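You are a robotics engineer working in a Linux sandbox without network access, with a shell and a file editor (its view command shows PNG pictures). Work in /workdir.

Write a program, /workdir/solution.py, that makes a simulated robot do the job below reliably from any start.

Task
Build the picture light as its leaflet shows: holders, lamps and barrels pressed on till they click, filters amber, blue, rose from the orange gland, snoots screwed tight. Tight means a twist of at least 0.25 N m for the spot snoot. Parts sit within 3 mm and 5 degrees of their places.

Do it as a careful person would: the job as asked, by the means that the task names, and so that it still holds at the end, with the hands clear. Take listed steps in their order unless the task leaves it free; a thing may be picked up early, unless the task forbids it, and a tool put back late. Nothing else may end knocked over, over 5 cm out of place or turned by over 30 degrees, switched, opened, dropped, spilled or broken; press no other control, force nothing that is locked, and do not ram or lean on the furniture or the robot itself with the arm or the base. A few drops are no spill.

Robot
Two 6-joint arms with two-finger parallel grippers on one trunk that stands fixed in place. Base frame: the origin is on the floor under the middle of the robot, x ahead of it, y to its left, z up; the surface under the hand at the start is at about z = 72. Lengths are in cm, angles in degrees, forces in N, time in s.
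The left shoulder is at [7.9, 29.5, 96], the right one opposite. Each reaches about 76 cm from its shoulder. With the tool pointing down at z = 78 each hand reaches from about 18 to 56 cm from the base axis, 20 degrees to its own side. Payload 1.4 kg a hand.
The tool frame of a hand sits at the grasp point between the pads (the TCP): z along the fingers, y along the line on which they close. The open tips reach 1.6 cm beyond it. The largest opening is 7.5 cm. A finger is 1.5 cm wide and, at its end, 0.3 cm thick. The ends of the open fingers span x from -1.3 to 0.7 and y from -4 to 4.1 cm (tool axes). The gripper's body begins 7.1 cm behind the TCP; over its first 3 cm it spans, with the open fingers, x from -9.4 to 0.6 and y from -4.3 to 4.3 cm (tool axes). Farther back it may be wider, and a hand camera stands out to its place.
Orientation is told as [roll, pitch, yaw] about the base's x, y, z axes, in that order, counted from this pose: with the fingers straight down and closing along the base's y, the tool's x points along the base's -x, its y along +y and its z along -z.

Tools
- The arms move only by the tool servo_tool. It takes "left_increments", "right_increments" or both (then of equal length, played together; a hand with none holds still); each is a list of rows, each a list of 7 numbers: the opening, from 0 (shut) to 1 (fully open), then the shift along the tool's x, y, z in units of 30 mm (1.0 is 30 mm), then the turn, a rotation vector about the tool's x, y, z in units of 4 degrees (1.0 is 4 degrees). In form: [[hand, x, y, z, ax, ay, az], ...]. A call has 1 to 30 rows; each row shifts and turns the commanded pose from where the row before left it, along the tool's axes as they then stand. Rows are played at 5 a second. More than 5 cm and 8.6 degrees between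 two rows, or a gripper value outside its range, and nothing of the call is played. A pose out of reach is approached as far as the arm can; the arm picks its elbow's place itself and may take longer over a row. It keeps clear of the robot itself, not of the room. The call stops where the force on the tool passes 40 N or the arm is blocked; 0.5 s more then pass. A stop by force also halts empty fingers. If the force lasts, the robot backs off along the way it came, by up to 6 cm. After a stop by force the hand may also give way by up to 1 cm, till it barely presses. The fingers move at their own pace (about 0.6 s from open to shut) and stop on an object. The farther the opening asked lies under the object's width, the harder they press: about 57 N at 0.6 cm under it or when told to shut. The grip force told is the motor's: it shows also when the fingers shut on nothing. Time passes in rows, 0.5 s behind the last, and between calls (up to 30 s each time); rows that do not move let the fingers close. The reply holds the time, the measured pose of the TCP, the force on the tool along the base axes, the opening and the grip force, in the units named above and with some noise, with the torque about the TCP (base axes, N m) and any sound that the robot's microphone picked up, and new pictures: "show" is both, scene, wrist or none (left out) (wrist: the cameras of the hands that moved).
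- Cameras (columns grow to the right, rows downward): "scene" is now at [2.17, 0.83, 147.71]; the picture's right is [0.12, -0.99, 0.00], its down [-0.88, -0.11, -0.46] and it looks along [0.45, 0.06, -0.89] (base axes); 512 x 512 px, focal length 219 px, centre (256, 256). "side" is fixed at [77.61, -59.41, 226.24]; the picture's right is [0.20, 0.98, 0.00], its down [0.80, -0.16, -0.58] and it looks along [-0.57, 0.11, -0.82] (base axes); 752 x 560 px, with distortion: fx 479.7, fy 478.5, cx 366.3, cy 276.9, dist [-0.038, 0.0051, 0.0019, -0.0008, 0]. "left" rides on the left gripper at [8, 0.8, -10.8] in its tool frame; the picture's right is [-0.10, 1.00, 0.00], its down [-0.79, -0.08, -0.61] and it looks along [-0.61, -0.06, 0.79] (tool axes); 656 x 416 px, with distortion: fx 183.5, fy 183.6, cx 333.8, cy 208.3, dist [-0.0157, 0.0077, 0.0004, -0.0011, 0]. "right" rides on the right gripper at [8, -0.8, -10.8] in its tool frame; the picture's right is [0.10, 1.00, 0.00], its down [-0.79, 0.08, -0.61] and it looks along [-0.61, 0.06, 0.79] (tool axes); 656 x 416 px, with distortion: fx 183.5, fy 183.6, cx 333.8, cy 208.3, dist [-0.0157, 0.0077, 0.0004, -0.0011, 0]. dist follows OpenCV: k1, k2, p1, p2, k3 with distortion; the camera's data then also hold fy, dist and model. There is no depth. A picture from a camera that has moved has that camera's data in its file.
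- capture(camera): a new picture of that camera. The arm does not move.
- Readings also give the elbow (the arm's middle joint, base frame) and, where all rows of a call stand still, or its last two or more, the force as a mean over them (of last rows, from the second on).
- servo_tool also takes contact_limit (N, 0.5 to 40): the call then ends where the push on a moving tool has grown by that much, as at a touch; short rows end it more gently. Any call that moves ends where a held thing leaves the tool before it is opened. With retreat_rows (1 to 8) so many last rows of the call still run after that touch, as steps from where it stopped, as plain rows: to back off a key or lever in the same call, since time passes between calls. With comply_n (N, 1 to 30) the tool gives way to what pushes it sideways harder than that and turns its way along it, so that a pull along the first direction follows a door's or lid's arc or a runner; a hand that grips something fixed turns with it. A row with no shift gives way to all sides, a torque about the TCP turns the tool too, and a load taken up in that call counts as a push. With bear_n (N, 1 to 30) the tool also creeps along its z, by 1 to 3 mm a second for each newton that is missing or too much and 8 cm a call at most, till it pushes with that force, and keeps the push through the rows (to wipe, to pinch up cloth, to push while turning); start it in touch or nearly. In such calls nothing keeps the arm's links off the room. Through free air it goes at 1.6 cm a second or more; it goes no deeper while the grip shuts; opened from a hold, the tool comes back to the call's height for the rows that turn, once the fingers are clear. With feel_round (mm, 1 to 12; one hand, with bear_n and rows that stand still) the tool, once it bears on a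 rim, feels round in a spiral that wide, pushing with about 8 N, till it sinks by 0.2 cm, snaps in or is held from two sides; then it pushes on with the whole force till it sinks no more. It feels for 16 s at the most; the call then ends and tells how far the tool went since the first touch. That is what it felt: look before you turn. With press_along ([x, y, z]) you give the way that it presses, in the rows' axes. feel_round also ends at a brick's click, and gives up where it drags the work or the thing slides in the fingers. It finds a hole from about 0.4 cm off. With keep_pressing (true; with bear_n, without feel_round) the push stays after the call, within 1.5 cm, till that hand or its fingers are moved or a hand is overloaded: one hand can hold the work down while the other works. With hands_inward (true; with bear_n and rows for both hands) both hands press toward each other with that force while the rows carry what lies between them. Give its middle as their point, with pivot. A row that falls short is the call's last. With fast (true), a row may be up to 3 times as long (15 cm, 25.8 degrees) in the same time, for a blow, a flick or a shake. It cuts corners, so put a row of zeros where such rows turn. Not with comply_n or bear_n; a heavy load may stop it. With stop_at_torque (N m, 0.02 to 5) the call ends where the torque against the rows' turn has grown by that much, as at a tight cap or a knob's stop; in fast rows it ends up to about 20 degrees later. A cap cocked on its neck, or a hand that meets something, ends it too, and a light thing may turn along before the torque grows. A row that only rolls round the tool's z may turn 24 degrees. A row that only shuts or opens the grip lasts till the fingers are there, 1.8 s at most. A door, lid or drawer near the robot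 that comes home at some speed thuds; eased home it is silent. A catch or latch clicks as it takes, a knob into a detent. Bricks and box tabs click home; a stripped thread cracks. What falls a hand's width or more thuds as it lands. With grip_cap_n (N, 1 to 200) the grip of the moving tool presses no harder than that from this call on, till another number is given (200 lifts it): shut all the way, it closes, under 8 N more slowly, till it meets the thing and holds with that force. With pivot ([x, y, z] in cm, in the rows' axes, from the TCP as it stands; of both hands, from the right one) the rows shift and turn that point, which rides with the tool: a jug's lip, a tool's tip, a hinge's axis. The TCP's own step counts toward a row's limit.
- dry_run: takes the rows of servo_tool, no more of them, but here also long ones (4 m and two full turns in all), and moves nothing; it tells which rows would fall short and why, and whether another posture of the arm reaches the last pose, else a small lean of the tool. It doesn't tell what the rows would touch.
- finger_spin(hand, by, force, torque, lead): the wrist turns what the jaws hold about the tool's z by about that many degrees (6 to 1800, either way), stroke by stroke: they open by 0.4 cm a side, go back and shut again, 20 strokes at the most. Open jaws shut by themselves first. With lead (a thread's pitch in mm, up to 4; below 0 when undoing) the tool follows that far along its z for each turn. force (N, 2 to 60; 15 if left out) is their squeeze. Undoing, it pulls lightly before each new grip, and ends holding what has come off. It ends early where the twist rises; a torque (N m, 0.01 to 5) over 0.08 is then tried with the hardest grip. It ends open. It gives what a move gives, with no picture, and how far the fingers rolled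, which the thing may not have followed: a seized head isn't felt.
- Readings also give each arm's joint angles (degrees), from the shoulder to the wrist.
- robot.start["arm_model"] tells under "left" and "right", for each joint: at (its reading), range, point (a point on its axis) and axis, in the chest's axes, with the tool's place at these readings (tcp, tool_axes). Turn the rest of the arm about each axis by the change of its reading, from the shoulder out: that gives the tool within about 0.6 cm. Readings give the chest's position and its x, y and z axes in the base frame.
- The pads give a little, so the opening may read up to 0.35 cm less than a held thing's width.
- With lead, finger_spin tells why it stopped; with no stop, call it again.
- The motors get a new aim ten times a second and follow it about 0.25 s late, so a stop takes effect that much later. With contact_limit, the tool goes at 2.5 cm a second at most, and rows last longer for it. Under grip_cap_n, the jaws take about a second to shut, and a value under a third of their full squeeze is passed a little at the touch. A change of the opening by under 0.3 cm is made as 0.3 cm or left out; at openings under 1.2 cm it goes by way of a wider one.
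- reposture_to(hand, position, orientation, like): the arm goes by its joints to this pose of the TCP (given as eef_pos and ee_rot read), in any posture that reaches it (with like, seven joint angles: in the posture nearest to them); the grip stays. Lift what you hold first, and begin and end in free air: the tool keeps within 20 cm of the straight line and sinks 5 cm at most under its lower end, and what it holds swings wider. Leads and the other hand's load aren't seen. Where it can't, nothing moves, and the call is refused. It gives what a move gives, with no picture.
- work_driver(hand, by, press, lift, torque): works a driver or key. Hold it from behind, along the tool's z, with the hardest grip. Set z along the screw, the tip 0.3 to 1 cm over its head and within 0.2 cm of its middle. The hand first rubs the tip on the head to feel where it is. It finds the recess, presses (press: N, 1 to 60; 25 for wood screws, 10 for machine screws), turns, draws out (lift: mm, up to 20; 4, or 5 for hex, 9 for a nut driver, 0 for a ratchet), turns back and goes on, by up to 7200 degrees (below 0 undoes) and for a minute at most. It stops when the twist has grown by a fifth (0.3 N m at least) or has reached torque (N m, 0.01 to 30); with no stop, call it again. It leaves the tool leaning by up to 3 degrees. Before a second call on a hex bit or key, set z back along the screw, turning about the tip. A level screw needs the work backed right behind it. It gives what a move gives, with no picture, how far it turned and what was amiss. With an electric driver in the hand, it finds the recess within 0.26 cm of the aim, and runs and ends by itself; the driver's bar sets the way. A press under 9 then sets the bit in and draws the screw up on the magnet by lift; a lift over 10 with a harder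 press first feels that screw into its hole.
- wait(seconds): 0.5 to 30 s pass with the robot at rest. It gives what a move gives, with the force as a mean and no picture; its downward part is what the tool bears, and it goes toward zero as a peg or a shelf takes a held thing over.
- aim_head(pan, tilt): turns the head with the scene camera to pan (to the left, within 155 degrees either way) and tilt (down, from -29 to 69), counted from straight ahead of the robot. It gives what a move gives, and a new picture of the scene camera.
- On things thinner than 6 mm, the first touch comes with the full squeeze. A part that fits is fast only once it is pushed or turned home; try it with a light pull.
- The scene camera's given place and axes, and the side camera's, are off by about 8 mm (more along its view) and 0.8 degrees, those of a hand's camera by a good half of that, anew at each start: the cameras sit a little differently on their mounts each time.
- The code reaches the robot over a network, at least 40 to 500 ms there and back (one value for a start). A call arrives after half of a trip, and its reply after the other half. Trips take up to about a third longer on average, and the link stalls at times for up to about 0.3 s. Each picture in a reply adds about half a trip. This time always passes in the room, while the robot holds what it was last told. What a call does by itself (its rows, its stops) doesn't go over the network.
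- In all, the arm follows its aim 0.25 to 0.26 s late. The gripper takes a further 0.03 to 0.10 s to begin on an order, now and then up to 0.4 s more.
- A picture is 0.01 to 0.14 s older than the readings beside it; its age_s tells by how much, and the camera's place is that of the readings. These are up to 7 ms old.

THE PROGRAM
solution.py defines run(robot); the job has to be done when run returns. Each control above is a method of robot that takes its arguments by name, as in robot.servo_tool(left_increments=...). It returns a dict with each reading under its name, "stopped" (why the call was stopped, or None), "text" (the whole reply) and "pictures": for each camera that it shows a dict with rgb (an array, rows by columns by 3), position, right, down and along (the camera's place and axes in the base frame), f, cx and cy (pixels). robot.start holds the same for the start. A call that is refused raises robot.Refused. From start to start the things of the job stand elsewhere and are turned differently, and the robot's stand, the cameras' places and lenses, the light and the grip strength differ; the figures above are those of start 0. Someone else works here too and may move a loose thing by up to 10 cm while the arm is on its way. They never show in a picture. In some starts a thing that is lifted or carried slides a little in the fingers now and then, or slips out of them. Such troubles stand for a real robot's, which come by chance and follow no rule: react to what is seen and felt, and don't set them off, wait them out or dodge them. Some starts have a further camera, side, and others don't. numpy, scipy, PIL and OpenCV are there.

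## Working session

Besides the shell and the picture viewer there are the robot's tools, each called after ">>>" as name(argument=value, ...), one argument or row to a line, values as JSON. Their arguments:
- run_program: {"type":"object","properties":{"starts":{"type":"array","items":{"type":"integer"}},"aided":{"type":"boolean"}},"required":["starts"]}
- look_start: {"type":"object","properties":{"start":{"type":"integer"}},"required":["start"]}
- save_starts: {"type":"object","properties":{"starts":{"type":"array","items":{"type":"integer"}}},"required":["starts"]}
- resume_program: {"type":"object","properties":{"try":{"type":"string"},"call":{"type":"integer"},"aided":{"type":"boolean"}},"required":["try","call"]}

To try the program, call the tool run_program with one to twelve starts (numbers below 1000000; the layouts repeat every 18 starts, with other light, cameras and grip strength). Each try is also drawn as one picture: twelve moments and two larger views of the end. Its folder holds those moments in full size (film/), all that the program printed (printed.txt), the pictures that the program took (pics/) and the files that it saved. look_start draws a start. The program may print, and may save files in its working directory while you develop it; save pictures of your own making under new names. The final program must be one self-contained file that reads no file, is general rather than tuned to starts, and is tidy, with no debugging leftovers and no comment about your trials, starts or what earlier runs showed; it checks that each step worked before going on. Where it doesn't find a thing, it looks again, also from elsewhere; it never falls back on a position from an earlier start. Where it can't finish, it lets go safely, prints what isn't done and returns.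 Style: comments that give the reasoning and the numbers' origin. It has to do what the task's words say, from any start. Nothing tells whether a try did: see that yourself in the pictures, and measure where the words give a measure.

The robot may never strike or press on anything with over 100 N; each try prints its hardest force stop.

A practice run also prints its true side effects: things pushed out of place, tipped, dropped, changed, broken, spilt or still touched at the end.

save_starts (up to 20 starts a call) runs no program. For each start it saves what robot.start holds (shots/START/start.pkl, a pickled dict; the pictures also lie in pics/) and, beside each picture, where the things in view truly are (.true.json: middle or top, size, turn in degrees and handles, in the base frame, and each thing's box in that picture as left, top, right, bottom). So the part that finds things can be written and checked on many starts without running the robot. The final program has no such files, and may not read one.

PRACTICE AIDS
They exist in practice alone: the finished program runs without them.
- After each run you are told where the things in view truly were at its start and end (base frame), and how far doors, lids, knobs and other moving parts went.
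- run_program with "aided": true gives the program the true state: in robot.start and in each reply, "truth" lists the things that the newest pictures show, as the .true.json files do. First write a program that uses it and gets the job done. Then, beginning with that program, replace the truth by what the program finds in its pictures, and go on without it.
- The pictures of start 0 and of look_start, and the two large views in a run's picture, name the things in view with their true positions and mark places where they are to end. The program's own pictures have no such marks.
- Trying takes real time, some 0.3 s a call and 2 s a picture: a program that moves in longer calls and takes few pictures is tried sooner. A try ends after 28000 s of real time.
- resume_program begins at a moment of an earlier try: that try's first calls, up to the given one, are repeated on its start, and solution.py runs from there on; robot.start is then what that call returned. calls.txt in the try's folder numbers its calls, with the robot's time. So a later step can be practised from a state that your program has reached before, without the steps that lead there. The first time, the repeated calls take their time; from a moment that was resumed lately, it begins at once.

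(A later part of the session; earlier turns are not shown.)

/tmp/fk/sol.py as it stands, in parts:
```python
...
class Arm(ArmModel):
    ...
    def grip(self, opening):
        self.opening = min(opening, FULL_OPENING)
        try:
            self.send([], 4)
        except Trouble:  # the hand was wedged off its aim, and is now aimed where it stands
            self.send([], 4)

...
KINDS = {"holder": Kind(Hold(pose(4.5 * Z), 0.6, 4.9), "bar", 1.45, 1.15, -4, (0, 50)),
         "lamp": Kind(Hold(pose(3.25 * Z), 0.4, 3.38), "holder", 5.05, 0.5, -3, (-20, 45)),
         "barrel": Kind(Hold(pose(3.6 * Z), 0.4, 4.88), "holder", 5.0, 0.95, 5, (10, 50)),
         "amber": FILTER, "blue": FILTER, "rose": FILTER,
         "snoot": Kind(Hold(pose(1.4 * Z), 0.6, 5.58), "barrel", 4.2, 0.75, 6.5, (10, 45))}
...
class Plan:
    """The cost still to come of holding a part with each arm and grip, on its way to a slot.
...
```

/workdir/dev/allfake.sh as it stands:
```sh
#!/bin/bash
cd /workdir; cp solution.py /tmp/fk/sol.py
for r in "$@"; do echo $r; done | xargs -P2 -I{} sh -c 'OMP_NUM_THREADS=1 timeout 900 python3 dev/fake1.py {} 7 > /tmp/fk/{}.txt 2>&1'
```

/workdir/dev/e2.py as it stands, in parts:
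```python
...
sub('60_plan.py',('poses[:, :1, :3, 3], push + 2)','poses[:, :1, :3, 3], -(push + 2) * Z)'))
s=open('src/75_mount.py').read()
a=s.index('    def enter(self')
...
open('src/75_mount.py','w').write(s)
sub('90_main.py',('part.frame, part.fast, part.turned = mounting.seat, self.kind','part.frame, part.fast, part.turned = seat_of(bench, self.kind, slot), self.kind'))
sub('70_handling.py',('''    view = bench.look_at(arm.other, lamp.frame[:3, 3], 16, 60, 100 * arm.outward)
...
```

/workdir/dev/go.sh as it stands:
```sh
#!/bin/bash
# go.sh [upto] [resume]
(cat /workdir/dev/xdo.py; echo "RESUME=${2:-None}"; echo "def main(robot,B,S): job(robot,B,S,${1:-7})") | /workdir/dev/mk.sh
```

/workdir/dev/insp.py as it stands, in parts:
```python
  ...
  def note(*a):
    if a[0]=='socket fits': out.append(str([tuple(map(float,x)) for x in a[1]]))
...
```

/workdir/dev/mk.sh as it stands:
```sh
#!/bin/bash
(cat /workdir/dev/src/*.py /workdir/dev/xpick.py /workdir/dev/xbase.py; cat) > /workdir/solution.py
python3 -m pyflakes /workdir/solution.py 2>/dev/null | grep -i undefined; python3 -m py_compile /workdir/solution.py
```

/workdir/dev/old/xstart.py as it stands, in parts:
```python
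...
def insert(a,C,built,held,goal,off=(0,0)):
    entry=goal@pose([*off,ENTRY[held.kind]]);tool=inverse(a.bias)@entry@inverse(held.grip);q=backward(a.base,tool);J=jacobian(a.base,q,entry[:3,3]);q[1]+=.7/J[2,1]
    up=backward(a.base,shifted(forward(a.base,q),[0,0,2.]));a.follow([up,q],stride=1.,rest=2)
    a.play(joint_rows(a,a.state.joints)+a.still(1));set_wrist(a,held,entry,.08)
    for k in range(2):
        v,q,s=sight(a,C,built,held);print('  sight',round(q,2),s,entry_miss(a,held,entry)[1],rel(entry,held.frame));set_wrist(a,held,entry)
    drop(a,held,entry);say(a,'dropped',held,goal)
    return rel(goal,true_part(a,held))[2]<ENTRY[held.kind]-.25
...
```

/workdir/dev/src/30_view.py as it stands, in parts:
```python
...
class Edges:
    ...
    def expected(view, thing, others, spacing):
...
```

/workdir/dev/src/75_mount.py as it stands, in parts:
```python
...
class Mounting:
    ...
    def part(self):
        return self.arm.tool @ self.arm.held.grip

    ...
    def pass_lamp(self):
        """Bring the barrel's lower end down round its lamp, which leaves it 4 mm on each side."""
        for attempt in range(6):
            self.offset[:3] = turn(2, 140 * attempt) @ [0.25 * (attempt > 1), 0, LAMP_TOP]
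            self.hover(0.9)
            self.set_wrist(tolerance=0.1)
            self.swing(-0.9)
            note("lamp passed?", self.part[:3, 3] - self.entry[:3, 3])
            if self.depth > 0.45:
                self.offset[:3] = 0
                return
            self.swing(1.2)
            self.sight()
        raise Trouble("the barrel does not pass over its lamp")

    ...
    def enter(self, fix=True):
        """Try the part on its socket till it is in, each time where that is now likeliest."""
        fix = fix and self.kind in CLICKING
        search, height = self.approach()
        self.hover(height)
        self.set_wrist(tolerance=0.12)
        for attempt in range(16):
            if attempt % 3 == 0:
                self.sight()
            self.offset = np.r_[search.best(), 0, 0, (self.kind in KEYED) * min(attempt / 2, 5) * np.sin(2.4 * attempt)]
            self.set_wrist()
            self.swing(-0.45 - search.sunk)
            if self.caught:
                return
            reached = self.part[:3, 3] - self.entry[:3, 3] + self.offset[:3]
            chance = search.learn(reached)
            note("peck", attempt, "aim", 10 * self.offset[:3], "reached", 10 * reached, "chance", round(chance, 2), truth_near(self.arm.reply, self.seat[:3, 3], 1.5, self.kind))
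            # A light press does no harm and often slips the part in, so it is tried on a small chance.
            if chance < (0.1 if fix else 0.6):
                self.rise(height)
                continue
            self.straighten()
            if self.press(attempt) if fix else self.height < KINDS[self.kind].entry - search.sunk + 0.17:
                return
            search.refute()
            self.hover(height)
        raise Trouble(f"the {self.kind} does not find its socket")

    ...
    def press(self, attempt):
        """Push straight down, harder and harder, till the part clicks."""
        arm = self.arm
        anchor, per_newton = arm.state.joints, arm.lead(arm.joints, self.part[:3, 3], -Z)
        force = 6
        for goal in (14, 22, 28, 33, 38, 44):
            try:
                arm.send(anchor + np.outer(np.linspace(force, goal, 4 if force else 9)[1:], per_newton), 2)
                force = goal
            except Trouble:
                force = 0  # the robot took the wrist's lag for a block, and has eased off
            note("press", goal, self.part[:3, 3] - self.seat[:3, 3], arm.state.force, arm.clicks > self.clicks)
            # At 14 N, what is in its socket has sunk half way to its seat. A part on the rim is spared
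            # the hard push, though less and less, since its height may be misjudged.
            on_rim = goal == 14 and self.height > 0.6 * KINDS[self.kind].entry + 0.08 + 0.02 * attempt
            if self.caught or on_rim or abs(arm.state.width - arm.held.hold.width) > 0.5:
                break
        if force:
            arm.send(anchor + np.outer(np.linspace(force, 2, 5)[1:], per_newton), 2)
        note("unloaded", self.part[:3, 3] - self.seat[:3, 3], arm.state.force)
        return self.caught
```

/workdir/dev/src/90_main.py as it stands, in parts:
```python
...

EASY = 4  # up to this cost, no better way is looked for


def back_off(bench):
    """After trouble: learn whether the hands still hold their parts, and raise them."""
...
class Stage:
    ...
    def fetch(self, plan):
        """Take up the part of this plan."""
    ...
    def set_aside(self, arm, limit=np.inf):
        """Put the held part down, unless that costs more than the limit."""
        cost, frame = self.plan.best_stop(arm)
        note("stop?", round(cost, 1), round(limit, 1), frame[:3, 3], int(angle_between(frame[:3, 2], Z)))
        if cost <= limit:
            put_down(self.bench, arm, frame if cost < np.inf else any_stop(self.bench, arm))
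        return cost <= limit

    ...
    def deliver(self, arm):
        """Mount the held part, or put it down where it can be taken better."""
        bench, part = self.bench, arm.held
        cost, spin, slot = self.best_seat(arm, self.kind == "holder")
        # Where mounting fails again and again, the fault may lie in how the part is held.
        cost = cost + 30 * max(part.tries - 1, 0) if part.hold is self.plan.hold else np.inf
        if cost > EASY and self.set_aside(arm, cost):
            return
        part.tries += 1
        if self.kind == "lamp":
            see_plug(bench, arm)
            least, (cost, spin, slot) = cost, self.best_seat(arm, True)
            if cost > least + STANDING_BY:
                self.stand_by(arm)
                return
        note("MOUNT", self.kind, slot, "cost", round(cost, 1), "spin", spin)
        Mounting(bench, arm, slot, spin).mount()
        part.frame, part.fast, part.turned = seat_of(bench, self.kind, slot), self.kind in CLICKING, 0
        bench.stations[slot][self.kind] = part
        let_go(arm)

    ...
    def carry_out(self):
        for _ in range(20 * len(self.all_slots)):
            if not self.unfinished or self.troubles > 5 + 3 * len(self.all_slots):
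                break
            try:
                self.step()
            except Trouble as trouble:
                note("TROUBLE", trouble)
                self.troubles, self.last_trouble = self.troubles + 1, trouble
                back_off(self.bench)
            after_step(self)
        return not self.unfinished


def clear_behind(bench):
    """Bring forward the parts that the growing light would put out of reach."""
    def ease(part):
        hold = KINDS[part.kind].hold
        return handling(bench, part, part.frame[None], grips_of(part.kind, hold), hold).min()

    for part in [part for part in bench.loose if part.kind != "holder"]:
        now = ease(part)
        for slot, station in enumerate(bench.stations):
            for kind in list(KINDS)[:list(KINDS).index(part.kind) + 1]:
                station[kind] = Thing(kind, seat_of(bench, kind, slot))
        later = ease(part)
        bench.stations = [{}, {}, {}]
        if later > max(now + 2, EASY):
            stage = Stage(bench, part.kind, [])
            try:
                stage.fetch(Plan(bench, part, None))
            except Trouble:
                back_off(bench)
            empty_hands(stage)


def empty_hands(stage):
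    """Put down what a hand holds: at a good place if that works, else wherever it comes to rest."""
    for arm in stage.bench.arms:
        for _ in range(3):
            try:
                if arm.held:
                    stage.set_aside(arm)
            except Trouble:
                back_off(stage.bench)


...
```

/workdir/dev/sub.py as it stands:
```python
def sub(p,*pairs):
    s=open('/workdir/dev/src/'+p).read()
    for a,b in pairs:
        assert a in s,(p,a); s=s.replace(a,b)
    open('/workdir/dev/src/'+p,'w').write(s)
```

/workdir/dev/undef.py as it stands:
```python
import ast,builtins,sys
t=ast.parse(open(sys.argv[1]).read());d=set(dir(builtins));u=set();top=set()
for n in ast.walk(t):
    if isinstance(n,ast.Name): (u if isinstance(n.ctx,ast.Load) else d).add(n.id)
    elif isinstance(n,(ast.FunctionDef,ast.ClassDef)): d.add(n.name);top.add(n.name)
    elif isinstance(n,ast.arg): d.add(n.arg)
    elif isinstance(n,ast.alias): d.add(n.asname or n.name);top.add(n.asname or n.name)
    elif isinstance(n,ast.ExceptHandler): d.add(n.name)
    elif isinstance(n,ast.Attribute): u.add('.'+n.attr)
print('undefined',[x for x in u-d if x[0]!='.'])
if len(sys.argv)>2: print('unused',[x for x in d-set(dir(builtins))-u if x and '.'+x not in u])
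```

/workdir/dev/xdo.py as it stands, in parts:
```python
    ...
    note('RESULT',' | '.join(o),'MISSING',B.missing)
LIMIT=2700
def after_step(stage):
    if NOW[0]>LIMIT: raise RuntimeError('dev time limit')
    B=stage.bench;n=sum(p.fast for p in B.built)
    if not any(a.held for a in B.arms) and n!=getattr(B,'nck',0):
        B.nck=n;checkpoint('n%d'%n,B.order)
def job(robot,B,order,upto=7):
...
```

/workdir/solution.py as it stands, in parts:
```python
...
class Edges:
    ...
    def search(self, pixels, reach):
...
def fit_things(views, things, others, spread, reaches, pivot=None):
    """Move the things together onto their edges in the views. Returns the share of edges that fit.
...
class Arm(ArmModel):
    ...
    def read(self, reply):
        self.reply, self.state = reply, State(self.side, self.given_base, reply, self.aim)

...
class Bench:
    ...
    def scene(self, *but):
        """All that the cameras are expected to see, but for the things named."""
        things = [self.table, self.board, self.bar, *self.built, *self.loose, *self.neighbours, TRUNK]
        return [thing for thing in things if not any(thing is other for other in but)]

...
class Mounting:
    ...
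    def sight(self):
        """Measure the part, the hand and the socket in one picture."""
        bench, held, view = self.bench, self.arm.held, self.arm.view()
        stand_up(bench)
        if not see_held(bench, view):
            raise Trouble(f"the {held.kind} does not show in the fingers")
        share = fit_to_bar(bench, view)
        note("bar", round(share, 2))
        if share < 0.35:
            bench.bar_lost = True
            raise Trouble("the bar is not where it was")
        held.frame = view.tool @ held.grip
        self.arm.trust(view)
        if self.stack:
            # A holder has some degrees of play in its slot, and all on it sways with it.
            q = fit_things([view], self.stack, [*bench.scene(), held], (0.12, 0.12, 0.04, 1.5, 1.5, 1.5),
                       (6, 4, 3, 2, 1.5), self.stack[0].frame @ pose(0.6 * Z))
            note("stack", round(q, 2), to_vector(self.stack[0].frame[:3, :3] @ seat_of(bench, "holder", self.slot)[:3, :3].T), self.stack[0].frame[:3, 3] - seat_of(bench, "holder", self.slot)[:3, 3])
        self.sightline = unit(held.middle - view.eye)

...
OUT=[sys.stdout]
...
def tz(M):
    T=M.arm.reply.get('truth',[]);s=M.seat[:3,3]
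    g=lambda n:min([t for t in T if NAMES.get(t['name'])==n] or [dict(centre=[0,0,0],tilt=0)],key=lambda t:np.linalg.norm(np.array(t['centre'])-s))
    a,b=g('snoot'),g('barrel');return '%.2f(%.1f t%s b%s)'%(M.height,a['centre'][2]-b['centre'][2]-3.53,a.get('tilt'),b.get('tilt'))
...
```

```bash
cd /workdir; cp -r dev/src dev/old/src_1228e; cat > /tmp/e.py <<'EOF'
import sys; sys.path.insert(0,'/workdir/dev')
from sub import sub
sub('90_main.py',
("""        # Where mounting fails again and again, the fault may lie in how the part is held.
        cost = cost + 30 * max(part.tries - 1, 0) if part.hold is self.plan.hold else np.inf
""","""        # A part that sits askew between the pads, or has failed to go in, is better taken anew.
        askew = np.degrees(np.arcsin(part.grip[1, 2]))
        cost = cost + (askew / 3)**2 + 6 * part.tries**2 if part.hold is self.plan.hold else np.inf
"""),
("""            except Trouble as trouble:
                note("TROUBLE", trouble)
""","""            except SETBACKS as trouble:
                note("TROUBLE", trouble, "" if isinstance(trouble, Trouble) else traceback.format_exc())
"""),
("""EASY = 4  # up to this cost, no better way is looked for
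""","""EASY = 4  # up to this cost, no better way is looked for
# Besides planned checks, a fit may fail outright on a picture that shows nothing of what is expected.
SETBACKS = (Trouble, ValueError, IndexError, cv2.error)
"""),
("""                stage.fetch(Plan(bench, part, None))
            except Trouble:
""","""                stage.fetch(Plan(bench, part, None))
            except SETBACKS:
"""),
("""                    stage.set_aside(arm)
            except Trouble:
""","""                    stage.set_aside(arm)
            except SETBACKS:
"""),
("""    except Trouble as trouble:
        return f"nothing is mounted""","""    except SETBACKS as trouble:
        return f"nothing is mounted"""))
sub('75_mount.py',
("for attempt in range(16):","for attempt in range(12):"),
("""        for attempt in range(6):
            self.offset[:3] = 0.05 * outwards""","""        for attempt in range(4):
            self.offset[:3] = 0.05 * outwards"""),
("""            # the hard push, though less and less, since its height may be misjudged.
            on_rim = goal == 14 and self.height > 0.6 * KINDS[self.kind].entry + 0.08 + 0.02 * attempt
""","""            # the hard push, with a growing allowance, since its height may be misjudged.
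            on_rim = goal == 14 and self.height > 0.6 * KINDS[self.kind].entry + 0.08 + min(0.02 * attempt, 0.15)
"""))
EOF
python3 /tmp/e.py; cat dev/xpick.py | head -20; cat dev/src/80_survey.py dev/src/82_find.py
```

```text
import pickle,sys,os,time
np.set_printoptions(precision=2,suppress=True,linewidth=200)
ROBOT=[None]
class Pk(pickle.Pickler):
    def persistent_id(s,o):
        if o is not None and o is ROBOT[0]: return 'robot'
        if type(o) is list:
            for k,v in SHAPES.items():
                if o is v: return 'S:'+k
        if isinstance(o,type) and globals().get(o.__name__) is o and o.__name__!='Rotation': return o.__name__
class Upk(pickle.Unpickler):
    def persistent_load(s,n): return ROBOT[0] if n=='robot' else SHAPES[n[2:]] if n[:2]=='S:' else globals()[n]
def dump(o,f):
    with open(f,'wb') as h: Pk(h).dump(o)
def undump(f): return Upk(open(f,'rb')).load()

# ---------------------------------------------------------------------------
# The first look at the bench
# ---------------------------------------------------------------------------

# Place, lean and yaw of the left hand (mirrored for the right). Together they show all
# that lies in reach, and they bend each joint differently, which tells the offsets apart.
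FIRST_LOOKS = [(30, 30, 92, 0, 10), (40, 28, 93, 15, -55), (33, 16, 90, -5, -80), (30, 8, 93, 5, -15), (41, 4, 91, 25, 25)]

# Places on the board (to the hand's side, ahead) with lean and yaw; the last two are for the boxes to the right.
OVERVIEW = [(5, -7, 0, 20), (5, 12, 15, 20), (22, 12, 15, 0), (22, -7, 0, -20), (40, -7, 0, 0), (40, 14, 15, 0),
            (52, 12, 10, -20), (52, -6, 0, -30)]


def calibrate(bench):
    """Find the bar and the board, and the arms' errors. Returns the pictures taken."""
    for arm in bench.arms:
        arm.forget_aim()
    # Till more is known, keep 10 cm over the table and off whatever stands to the far left.
    bench.around = [Thing("unseen", pose(), [block(200, 200, 60, 82, UNKNOWN), block(200, 40, 60, 102, UNKNOWN, at=(0, 66))])]
    views = []
    for further in (0, 6, -4):
        for arm in bench.arms:
            for x, y, z, lean, yaw in FIRST_LOOKS:
                tool = leaning(arm, np.array([x + further, y * arm.outward, z]), lean + 2 * further, yaw * arm.outward)
                try:
                    bench.travel(arm, backward(arm.base, tool))
                    views.append(arm.view())
                except Trouble:
                    continue
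        if bench.calibration.begin(views):
            return views
    raise Trouble("the bar was not found")


def overview(bench, aslant=0):
    """Pictures down on the whole board and its ends, one by one."""
    for arm in bench.arms[::-1]:
        for aside, ahead, lean, yaw in OVERVIEW[:6 if arm.side == "left" else 8]:
            target = apply(bench.board.frame, np.array([[-aside * arm.outward, ahead, 0]]))[0]
            view = bench.look_at(arm, target, 27, lean, yaw * arm.outward + aslant)
            if view:
                yield view


def survey(bench, views):
    """Add an overview to the pictures, and improve the calibration by it."""
    bench.around = [*surroundings(bench.board), *(unseen_leaflet(bench.board, place) for place in LEAFLETS),
                    Thing("unseen", bench.board.frame, [block(130, 40, 0, 8.5, UNKNOWN)])]
    for view in overview(bench):
        views.append(view)
        bench.calibration.refine(views, (5, 3, 2), [bench.bar, bench.board])
    bench.calibration.refine(views, (2, 1.5), [bench.bar, bench.board])
    bench.around = [*surroundings(bench.board), *(find_leaflet(bench, views, place) for place in LEAFLETS)]

# ---------------------------------------------------------------------------
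# Finding the parts, however they lie
# ---------------------------------------------------------------------------

# Where, within some 3 cm, the things next to the board's right end stand in its frame.
NEIGHBOURS = {"feeder": (59, 13, 0), "stamp": (54.5, -2.5, 0), "pastels": (54.5, -13.5, 0)}
# A true part's edges match by 0.55 to 0.9. A wrong guess's stay under 0.5, or under 0.6 where
# another part lies.
FOUND, SURE = 0.53, 0.62


def floor_under(bench, points):
    """The height of the table, the board or a rack at these places."""
    eye = np.array([40, 0, 5000.0])
    rays = unit(points.reshape(-1, 3) - eye)
    return (eye[2] + cast(eye, rays, [bench.table, bench.board])[0] * rays[:, 2]).reshape(points.shape[:-1])


def best_views(views, point, count):
    """The views that show this point best: near, and clear of the picture's border and the hand."""
    def shows(view):
        corners = point + 3 * np.array([X, -X, Y, -Y, Z])
        return (view.inside(view.pixels(corners), 4).all()
                and np.isinf(cast(view.eye, unit(corners - view.eye), [view.hand])[0]).mean() > 0.7)

    return list(islice(filter(shows, sorted(views, key=lambda view: np.linalg.norm(view.eye - point))), count))


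def best_guesses(views, guesses, others, shifts):
    """Each guessed thing at the shift that suits it best, with its score; the best first."""
    scored = []
    for guess in guesses:
        scores = edge_match(views, guess, others, shifts)
        scored.append((scores.max(), guess.at(shifted(guess.frame, shifts[scores.argmax()]))))
    return sorted(scored, key=lambda pair: -pair[0])


def find_neighbours(bench, views):
    for kind, place in NEIGHBOURS.items():
        guesses = [Thing(kind, bench.board.frame @ pose(place, turn(2, yaw))) for yaw in range(-9, 10, 3)]
        near, others = best_views(views, guesses[0].middle, 4), [Thing("desk", bench.board.frame), *bench.scene()]
        score, thing = best_guesses(near, guesses, others, lattice(4, 0.2))[0]
        note("neighbour", kind, round(score, 2), (inverse(bench.board.frame) @ thing.frame)[:2, 3])
        bench.neighbours.append(thing if score > 0.3 else guesses[3])


def find_leaflet(bench, views, place):
    """The room that must be left to the leaflet that stands about here."""
    board, others = bench.board.frame, [Thing("desk", bench.board.frame), *bench.scene()]
    guesses = [Thing("leaflet", board @ place @ pose(rotation=turn(2, yaw))) for yaw in range(-6, 7)]
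    shifts = np.array([[along, back, 0] for along in np.arange(-3, 3.1, 0.5) for back in np.arange(-5, 5.1, 0.15)])
    score, leaflet = best_guesses(best_views(views, (board @ place)[:3, 3], 4), guesses, others, shifts @ board[:3, :3].T)[0]
    note("leaflet", round(score, 2), (inverse(board) @ leaflet.frame)[:2, 3])
    return Thing("leaflet", leaflet.frame, LEAFLET_ROOM) if score > FOUND else unseen_leaflet(bench.board, place)


def find_gland(bench, views):
    """The slots' numbers, counted from the orange gland."""
    scores = []
    for yaw in (0, 180):
        gland = Thing("gland", bench.bar.frame @ pose(rotation=turn(2, yaw)))
        scores.append(edge_match(best_views(views, gland.middle, 8), gland, bench.scene(), lattice(0.3, 0.1)).max())
    note("gland", np.round(scores, 2))
    if max(scores) < min(scores) + 0.2:
        raise Trouble("the orange gland does not show")
    return [0, 1, 2] if scores[0] > scores[1] else [2, 1, 0]


def novelty(view, things):
    """For every other pixel: 1 where something hides the floor, 0 where not, nan where none is expected."""
    tones = view.tones[::2, ::2]
    pixels = 2.0 * np.stack(np.meshgrid(*map(np.arange, tones.shape[1::-1])), -1).reshape(-1, 2)
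    paints = cast(view.eye, view.rays(pixels), [*things, view.hand])[1].reshape(tones.shape[:2])
    result = np.full(paints.shape, np.nan, np.float32)
    for paint, likes in {WOOD: [WOOD], RACK: [RACK], TABLE: [TABLE, MAT], MAT: [TABLE, MAT]}.items():
        usual = [np.median(tones[paints == like], 0) for like in likes if np.sum(paints == like) > 100]
        if usual:
            change = tones[paints == paint] - np.array(usual)[:, None]
            light = change.mean(-1)
            # Shadows may halve the light, but they keep the hue.
            hue = np.linalg.norm(change - light[..., None], axis=-1)
            result[paints == paint] = np.clip(np.max([hue / 0.1, light / 0.2, -light / 0.35], 0).min(0) - 1, 0, 1)
    return result


def candidates(bench, views, near=None):
    """Places where the floor is hidden from all sides by something unknown, the clearest first."""
    local = np.stack(np.meshgrid(np.arange(-47, 57, 0.5), np.arange(-24, 25, 0.5), [0], indexing="ij"), -1)[:, :, 0]
    ground = apply(bench.board.frame, local)
    ground[..., 2] = floor_under(bench, ground)
    points = np.concatenate([ground + height * Z for height in (0.8, 1.8, 3, 4.2)])
    votes, weights = np.zeros((2, *points.shape[:2]))
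    things = [Thing("desk", bench.board.frame), *bench.scene(bench.table)]
    for view in views:
        pixels = view.pixels(points)
        values = cv2.remap(novelty(view, things), (pixels / 2).astype(np.float32), None, cv2.INTER_LINEAR)
        weight = (view.inside(pixels, 2) & np.isfinite(values)) * (30 / np.linalg.norm(points - view.eye, axis=-1))**2
        votes, weights = votes + weight * np.nan_to_num(values), weights + weight
    shares = np.max([cv2.GaussianBlur(layer, (0, 0), 1.8) for layer in np.split(votes / (weights + 0.2), 4)], 0)
    # A part is a blob of a few cm, where the table's edge is a line and clutter a field.
    shares -= 0.7 * np.maximum(*(cv2.morphologyEx(shares, cv2.MORPH_OPEN, np.ones(size)) for size in ((25, 1), (1, 25))))
    shares *= clearance((ground + 1.5 * Z)[..., None, :], bench.scene(bench.table, bench.board)) > 1
    shares *= near is None or np.linalg.norm(ground[..., :2] - near[:2], axis=-1) < 15
    places = []
    while shares.max() > 0.17:
        cell = np.unravel_index(shares.argmax(), shares.shape)
        places.append(ground[cell])
        shares = shares * (np.linalg.norm(ground - ground[cell], axis=-1) > 3.5)
    return places


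def attitudes(kind, toppled):
    """The poses in which a part may lie over the origin: standing, or also toppled or half off the board."""
    rests = [(tilt, roll) for tilt, roll, _ in RESTS[kind]] + {"holder": [], "lamp": [(45, 90), (90, 90), (97, 0)]}.get(kind, [(20, 0)])
    poses = []
    for tilt, roll in rests if toppled else rests[:1]:
        step = 360 if tilt % 180 == 0 and kind != "holder" else 45 if tilt == 20 else 15
        for direction in np.arange(0, 180 if tilt % 180 == 0 else 360, step):
            poses.append(pose(rotation=turn(2, direction)) @ resting(kind, tilt, roll))
    return poses


def borne(bench, part, shifts):
    """Those of the shifts at which the part could rest. A lying lamp shows so faintly that it needs this check."""
    if part.kind != "lamp" or abs(part.frame[2, 2]) > 0.9:
        return shifts
    corners = apply(part.frame, part.corners)
    ends = np.array([min(corners[end], key=lambda corner: corner[2]) for end in (part.corners[:, 2] < 0.9, part.corners[:, 2] > 3)])
    points = ends[:, None] + shifts
    return shifts[np.all(np.abs(points[..., 2] - floor_under(bench, points)) < 0.5, 0)]


def laid_flat(bench, part):
    """The part's pose in the nearest of its ways to rest on a level floor."""
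    axis, middle = part.frame[:3, 2], part.middle
    miss = min((tilt - angle_between(axis, Z) for tilt, _, _ in RESTS[part.kind]), key=abs)
    frame = pose(middle, from_vector(miss * unit(np.cross(Z, axis)))) @ pose(-middle) @ part.frame
    corners = apply(frame, part.corners)
    floors = floor_under(bench, corners[corners[:, 2] < corners[:, 2].min() + 0.3])
    return shifted(frame, (np.percentile(floors, 70) - corners[:, 2].min()) * Z)


def tipped(bench, part, frame):
    """The part's pose when it stands with one side on a step of the floor and the other below it."""
    points = outline(part.solids, 0.25)
    for _ in range(3):
        middle, corners = part.at(frame).middle, apply(frame, points)
        floors, levers = floor_under(bench, corners), corners[:, :2] - middle[:2]
        # The lowest place for its weight, put a little to the low side, with no corner under the floor.
        downhill = -unit((floors - floors.mean()) @ levers)
        rise, *slopes = linprog([1, *(0.8 * downhill)], -np.c_[np.ones(len(levers)), levers], corners[:, 2] - floors,
                                bounds=[(None, None), (-0.3, 0.3), (-0.3, 0.3)]).x
        frame = pose(middle + rise * Z, from_vector(np.degrees([slopes[1], -slopes[0], 0]))) @ pose(-middle) @ frame
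    return frame


def settle(bench, views, part, others):
    """Fit the part to the views, by preference in a pose that the floor explains. Returns its score."""
    fit_things(views, [part], others, (0.5, 0.5, 0.3, 6, 6, 8), (4, 3, 2, 1.5))
    guesses = [part.at(laid_flat(bench, part))]
    standing = abs(guesses[0].frame[2, 2]) > 0.9
    if standing and part.kind not in KEYED:
        frame = tipped(bench, part, guesses[0].frame)
        guesses += [part.at(frame)] * int(abs(frame[2, 2]) < 0.99)
    sharp = [fit_things(views, [guess], others, LYING[:2] + (0.1,) + LYING[3:], (4, 3, 2, 1.5)) for guess in guesses]
    if part.solids in FACE_DOWN and sharp[0] < 0.7:
        return 0  # a highlight is as bright and round, but blurred
    # A picture may be off by 2 mm. An outline tells little of a standing part's tilt.
    bonus = 0.12 if standing else 0.04
    guesses = [part, *(guess for guess in guesses if np.linalg.norm(guess.middle - part.middle) < 1)]
    scores = np.array([edge_match(views, guess, others, lattice(0.2, 0.1), apart=True)[0] for guess in guesses])
    scores[1:] += bonus
    part.frame = guesses[scores.argmax()].frame
    return scores.max() - bonus * (scores.argmax() > 0)


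def right_hue(views, part):
    """Whether a filter shows its own hue rather than another's; their edges may be mistaken."""
    if part.kind not in FILTERS:
        return True
    points = part.middle + 0.7 * (apply(part.frame, part.corners) - part.middle)
    tones = np.log(np.concatenate([view.sample(view.pixels(points)) for view in views]).clip(0) + 15)
    return FILTERS[(np.median(tones, 0) - COLOURS[TINTS]).std(1).argmin()] == part.kind


def identify(bench, views, place, toppled, hints=()):
    """The missing part that fits best near this place, and how well."""
    views, others = best_views(views, place + 2 * Z, 6), [Thing("desk", bench.board.frame), *bench.scene()]
    shifts = lattice(2.7 if toppled else 2, 0.225)
    guesses = [as_seen(kind, shifted(attitude, [*place[:2], floor]), FAR_SHAPES)
               for floor in np.unique(floor_under(bench, place + shifts).round(1))
               for kind in sorted(set(bench.missing)) for attitude in attitudes(kind, toppled)]
    searches = [(guess, borne(bench, guess, shifts)) for guess in guesses]
    best = sorted((best_guesses(views[:3], [guess], others, own)[0] for guess, own in searches if len(own)),
                  key=lambda fit: -fit[0])[:6 if toppled else 2]
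    parts = [*hints, *(part for score, part in best if score > 0.3)]
    fits = [(settle(bench, views, part, others) * right_hue(views, part), part) for part in parts if len(views) > 1]
    return max((fit for fit in fits if clearance(fit[1].middle[None], bench.scene(bench.board)) > 0.8),
               key=lambda fit: fit[0], default=(0, None))


def thread_on_top(views, barrel, others):
    """By how much the barrel's top end shows its thread, a darker band 7 mm wide, more than its bottom does."""
    outwards = turn(2, np.arange(0, 360, 10)) @ X
    # The bands' middles, each followed by plain wall next to it.
    rings = apply(barrel.frame, 2.5 * outwards + np.array([4.55, 3.8, 0.4, 1.15])[:, None, None] * Z)
    bands = [[], []]
    for view in views:
        rays, pixels = rings - view.eye, view.pixels(rings)
        hidden = cast(view.eye, unit(rays.reshape(-1, 3)), [view.hand, *others])[0].reshape(4, -1) < np.linalg.norm(rays, axis=-1)
        shown = (np.sum(unit(rays) * (outwards @ barrel.frame[:3, :3].T), -1) < -0.45) & view.inside(pixels, 2) & ~hidden
        tones = np.log(view.sample(pixels).mean(-1).clip(0) + 15)
        for band, k in zip(bands, (0, 2)):
            band.extend((tones[k + 1] - tones[k])[shown[k] & shown[k + 1]])
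    top, bottom = (np.median([0, 0, 0, *band]) for band in bands)
    return top - bottom


def add_loose(bench, views, part):
    """Note a part as found. A barrel's outline is the same either way up; one that stands is taken to stand right."""
    part = Thing(part.kind, part.frame)
    if part.kind == "barrel":
        lying = abs(part.frame[2, 2]) < 0.7
        if (thread_on_top(best_views(views, part.middle, 6), part, bench.scene()) if lying else part.frame[2, 2]) < 0:
            part.frame = part.frame @ pose(4.95 * Z, turn(0, 180))
    bench.loose.append(part)


def fitted(bench, views):
    views = list(filter(None, views))
    for view in views:
        fit_camera(view, [bench.bar, bench.board], bench.scene())
    return views


def views_of(bench, place, distance, lean=0):
    """Pictures of the place from three sides, by the nearer free hand."""
    arm = min(bench.arms, key=lambda arm: np.linalg.norm(place - arm.base[:3, 3]) + 100 * bool(arm.held))
    out = heading(place - arm.base[:3, 3])
    return fitted(bench, (bench.look_at(arm, place, distance, lean + more, out + yaw) for more, yaw in ((0, -70), (25, 0), (0, 70))))


def find_parts(bench, views, near=None, least_score=FOUND):
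    """Add to the loose parts those of the missing ones that these views lead to."""
    for place in candidates(bench, views, near):
        score, part = identify(bench, views, place, False)
        if score > SURE and angle_between(part.frame[:3, 2], Z) < 2:
            add_loose(bench, views, part)
    # What does not plainly stand upright is looked at from close by.
    places, looked = candidates(bench, views, near)[:48] if bench.missing else [], []
    for first in range(0, len(places), 6):
        guesses = [identify(bench, views, place, True) for place in places[first:first + 6]]
        for score, guess in sorted(guesses, key=lambda fit: -fit[0]):
            if score < least_score - 0.08 or not bench.missing or clearance(guess.middle[None], bench.loose + looked) < 0.8:
                continue
            place = np.r_[guess.middle[:2], floor_under(bench, guess.middle)]
            hints = [guess.at(guess.frame)] * (guess.kind in bench.missing)
            more = views_of(bench, guess.middle, 19) + views
            close, part = identify(bench, more, place, True, hints)
            note("lying?", place, round(score, 2), guess.kind, round(close, 2), part and (part.kind, int(angle_between(part.frame[:3, 2], Z))))
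            looked.append(guess)
            if close > least_score:
                add_loose(bench, more, part)


def on_socket(bench, views, kind, slot):
    """A part of this kind as it would lie on or in its socket, and how well the views show it there."""
    seat, entry, fits = seat_of(bench, kind, slot), KINDS[kind].entry, []
    upright = [[0, 0, share * entry, 0, 0, 0] for share in (0, 0.5, 1)]
    on_rim = [np.r_[0, 0, 0.7 * entry, 13 * axis] for axis in turn(2, np.arange(0, 360, 45)) @ X]
    for steps in (upright, on_rim):
        part = best_guesses(views, [Thing(kind, nudged(seat, np.array(step))) for step in steps], bench.scene(), lattice(1, 0.1))[0][1]
        fit_things(views, [part], bench.scene(), (0.3, 0.3, 0.3, 0.6, 0.6, 3), (3, 2, 1.5))
        # The tilt shows in the outline's shape, so each picture may shift the part a little.
        sharp = [fit_things([view], [part.at(part.frame)], bench.scene(), (0.1,) * 6, (3, 2, 1.5)) for view in views]
        fits.append((np.mean(sharp), part))
    note("socket fits", [(round(score, 2), round(angle_between(part.frame[:3, 2], Z), 1), round(part.frame[2, 3] - seat[2, 3], 2)) for score, part in fits])
    part = max(fits, key=lambda fit: fit[0])[1]
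    return edge_match(views, part, bench.scene(), lattice(0.1, 0.1), apart=True)[0], part


def find_bar_again(bench):
    """Look for a bar that has been moved by up to 10 cm."""
    views, before = views_of(bench, bench.bar.middle, 30), bench.bar.frame
    score = find_bar(bench, views, 10.5) if views else 0
    note("bar again", round(score, 2), bench.bar.frame[:2, 3] - before[:2, 3])
    if score < 0.35:
        bench.bar.frame = before
        stand_up(bench)
        raise Trouble("the bar was not found again")
    bench.bar_lost = False


def find_again(bench, kind, slots, failures):
    """Look for a missing part: first round its last known place, then everywhere.

    After each failure it looks from another side, and goes by a fainter likeness.
    """
    count, near, least_score = bench.missing.count(kind), bench.last_place, FOUND - 0.025 * min(failures, 4)
    if near is not None:
        views = views_of(bench, np.r_[near[:2], BOARD_TOP + 3], 27)
        for slot in slots:
            score, part = on_socket(bench, views, kind, slot)
            note("on socket?", slot, round(score, 2))
            if score > SURE and kind in bench.missing:
                bench.loose.append(part)
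        find_parts(bench, views, near, least_score)
    if bench.missing.count(kind) == count:
        if failures:  # it may have been taken for another toppled part
            bench.loose = [part for part in bench.loose if part.frame[2, 2] > 0.9]
        find_parts(bench, fitted(bench, overview(bench, (0, 40, -40)[failures % 3])), None, least_score)
```

```bash
cd /workdir; sed -i 's/^import pickle,sys,os,time/import pickle,sys,os,time,traceback/' dev/xpick.py
cat > dev/strip.py <<'EOF'
"""strip.py OUT: the final single file from dev/src."""
import glob,re,sys,ast
src=''.join(open(f).read() for f in sorted(glob.glob('/workdir/dev/src/*.py')))
out=[]
for l in src.split('\n'):
    s=l.strip()
    if s.startswith(('note(','TAG[0]','after_step(')): continue
    out.append(l)
src='\n'.join(out)
src=src.replace("""            q = fit_things([view], self.stack, [*bench.scene(), held], (0.12, 0.12, 0.04, 1.5, 1.5, 1.5),
""","""            fit_things([view], self.stack, [*bench.scene(), held], (0.12, 0.12, 0.04, 1.5, 1.5, 1.5),
""")
ast.parse(src)
for w in ('note(','TAG','pickle','truth','checkpoint','tz(','traceback'):
    if re.search(r'\b'+re.escape(w),src): print('LEFT',w)
open(sys.argv[1],'w').write(src)
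print(len(src.split('\n')),'lines; longest',max(map(len,src.split('\n'))))
EOF
python3 dev/strip.py /tmp/final.py; python3 dev/undef.py /tmp/final.py; dev/go.sh; python3 dev/undef.py solution.py; sed -i 's/^LIMIT=2700/LIMIT=3600/' dev/xdo.py; dev/go.sh; (time dev/allfake.sh 043_start72 043_start73 043_start74 043_start75 043_start76 043_start77 043_start79 043_start83) 2>&1 | tail -3; for s in 72 73 74 75 76 77 79 83; do echo == $s; tail -n 3 /tmp/fk/043_start$s.txt | cut -c1-200; done
```

```text
2642 lines; longest 145
undefined []
undefined []
Still running in the background as job /tmp/bash_jobs.1000/d399b1ec03cb (pid 12608).
```

```bash
cat /tmp/bash_jobs.1000/d399b1ec03cb/stdout; cd /tmp/fk; grep -c TROUBLE 043_start7*.txt 043_start83.txt; grep -h "FETCH" 043_start7[2-79].txt 043_start83.txt | awk '{for(i=1;i<=NF;i++) if($i=="cost") print $(i+1)}' | sort -n | tail -12 | tr '\n' ' '
```

```text
2642 lines; longest 145
undefined []
undefined []
real	11m22.637s
user	19m25.305s
sys	0m21.237s
== 72
[931s] sweep 2.8 right 10 60 -60
[1068s] ALL DONE
cpu 111
== 73
[868s] sweep 3.6 right 35 60 -50
[1010s] ALL DONE
cpu 82
== 74
[872s] sweep 3.1 right 20 60 -60
[1008s] ALL DONE
cpu 80
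== 75
[966s] sweep 3.3 right 25 60 -50
[1107s] ALL DONE
cpu 129
== 76
[1078s] sweep 3.3 left 25 60 -50
[1213s] ALL DONE
cpu 445
== 77
[872s] sweep 2.9 right 15 60 -60
[1008s] ALL DONE
cpu 71
== 79
[934s] sweep 3.9 right 40 60 -50
[1076s] ALL DONE
cpu 105
== 83
[887s] sweep 2.9 right 10 60 -60
[1024s] ALL DONE
cpu 85
043_start72.txt:0
043_start73.txt:0
043_start74.txt:0
043_start75.txt:0
043_start76.txt:3
043_start77.txt:0
043_start79.txt:0
043_start83.txt:0
6.2 6.3 6.7 6.7 6.9 6.9 7.2 7.3 10.0 10.9 11.2 13.7 
```

```bash
cd /tmp/fk; grep -B3 -A6 TROUBLE 043_start76.txt | cut -c1-170 | head -50; cat /workdir/dev/fake1.py | head -50
```

```text
[158s] stop? 6.4 inf [33.88 16.36 73.85] 68
[174s] FETCH lamp [34.51 17.86 74.51] tilt 68 slot 1 left cost 2.6 lean 35.0 width 3.38
[197s] MOUNT lamp 1 cost 1.2 spin 0
[264s] TROUBLE no lamp was found 
[308s] TROUBLE no lamp was found 
[350s] TROUBLE no lamp was found 
[392s] FETCH lamp [30.68 -9.3  74.63] tilt 67 slot 2 right cost 6.3 lean 45.0 width 3.38
[423s] MOUNT lamp 2 cost 3.0 spin 0
[447s] FETCH barrel [ 54.73 -12.64  75.73] tilt 0 slot 2 right cost 0.5 lean 25.0 width 4.88
[457s] MOUNT barrel 2 cost 0.2 spin 110
[481s] FETCH barrel [ 57.11 -20.94  75.69] tilt 0 slot 1 right cost 1.2 lean 25.0 width 4.88
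[490s] MOUNT barrel 1 cost 1.1 spin 130
"""kinematic stand-in from a 'found' checkpoint, with seeing stubbed out: catches crashes and dead ends of the planner"""
import pickle,sys,os,time,numpy as np
os.makedirs('/tmp/fk',exist_ok=True);os.chdir('/tmp/fk')
exec(compile(open('/tmp/fk/sol.py').read(),'solution.py','exec'))
np.set_printoptions(precision=1,suppress=True)
run_=sys.argv[1];log=pickle.load(open(f'/workdir/runs/{run_}/log.pkl','rb'))
class Fake:
    class Refused(Exception):pass
    def __init__(s):
        s.start=log[0]['rep'];s.T={k:read_pose(s.start,k) for k in('left','right')};s.t=0;s.w={'left':7.5,'right':7.5};s.txt=''
    def rep(s):
        r=dict(s.start);r['text']=s.txt;s.txt='';r['stopped']=None;r['time_s']=s.t;NOW[0]=s.t
        for k,T in s.T.items():
            r[k+'_eef_pos']=T[:3,3].tolist();r[k+'_ee_rot']=Rotation.from_matrix(T[:3,:3]@FINGERS_DOWN).as_euler('xyz',degrees=True).tolist();r[k+'_width']=s.w[k];r[k+'_grip_force']=50*(s.w[k]<6 and getattr(s,'shut',0))
        return r
    def servo_tool(s,**kw):
        for a in B.arms:
            k=a.side
            for r in np.array(kw.get(k+'_increments',[])):
                assert 0<=r[0]<=1 and np.linalg.norm(r[1:4])*3<=5 and np.linalg.norm(r[4:])*4<=8.6,r
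                s.T[k]=s.T[k]@pose(r[1:4]*3,from_vector(r[4:]*4));s.t+=.2;s.w[k]=max(r[0]*7.5,WID[0]);s.shut=r[0]==0
        s.t+=.8
        return s.rep()
    def __getattr__(s,n):
        if n=='shut' or n.startswith('__'): raise AttributeError
        return lambda **kw:s.rep()
WID=[0];f=ROBOT[0]=Fake();_,B,order=undump(f'/workdir/runs/{run_}/found.ck');BENCH[0]=B
FRICTION[:]=1e-3;SPRINGS*=1000
for a in B.arms: a.robot=f;a.aim=None;a.read(f.start);a.aim=a.state.read;a.friction=FRICTION.copy();a.lags=FRICTION.copy()
_,C,V=(lambda G:(exec(open('/workdir/dev/lib.py').read(),G),G['loadcal']('/workdir/runs/'+run_,('cal','survey','close')))[1])({'__name__':'x'})
W=[]
for v in V:
    w=View.__new__(View);w.__dict__.update(v.__dict__);w.arm=B.arms[v.arm.side=='right'];w.place(v.camera);w.tag=v.entry['tag'];W.append(w)
B.around=[*surroundings(B.board),*(find_leaflet(B,[v for v in W if v.tag!='close'],p) for p in LEAFLETS)]
if B.missing: find_parts_=find_parts;views_of=lambda *a,**k:[];find_parts(B,fitted(B,W[-60:]));print('missing',B.missing)
_note=note
def note(*a):
    if a[0] in('FETCH','TROUBLE','stop?','MOUNT','sweep','GAVE UP','ALL DONE','leaflet'): print('[%.0fs]'%f.t,*a,flush=True)
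look_round=lambda *a,**k:None;recognise=lambda *a:True;after_step=lambda s:None
_take=take
def take(b,a,p,h,*r): WID[0]=h.width;_take(b,a,p,h,*r)
def _sight(s): s.sightline=unit(s.part[:3,3]-(s.arm.tool@s.arm.mount)[:3,3])
Mounting.sight=_sight;_press=Mounting.press
def _p(s,n): f.txt='snap';return _press(s,n)
Mounting.press=_p;Search.learn=lambda s,r:1;plug_turn=lambda v,l:(1,np.random.default_rng(int(f.t)).uniform(0,180))
Stage.inspect=lambda s,slot,*a:[B.look_at(B.arms[0],B.stations[slot][s.kind].middle,17,25,0)]
Screwing.twist=property(lambda s:1. if s.snoot.turned>900 else 0);_st=Screwing.stroke;Screwing.stroke=lambda s:_st(s) or s.snoot.turned>900
Arm.view=lambda s:View(s,f.start['pictures'][s.side],s.state)
t0=time.time();job(f,B,order,int(sys.argv[2]));print('cpu',round(time.time()-t0))
```

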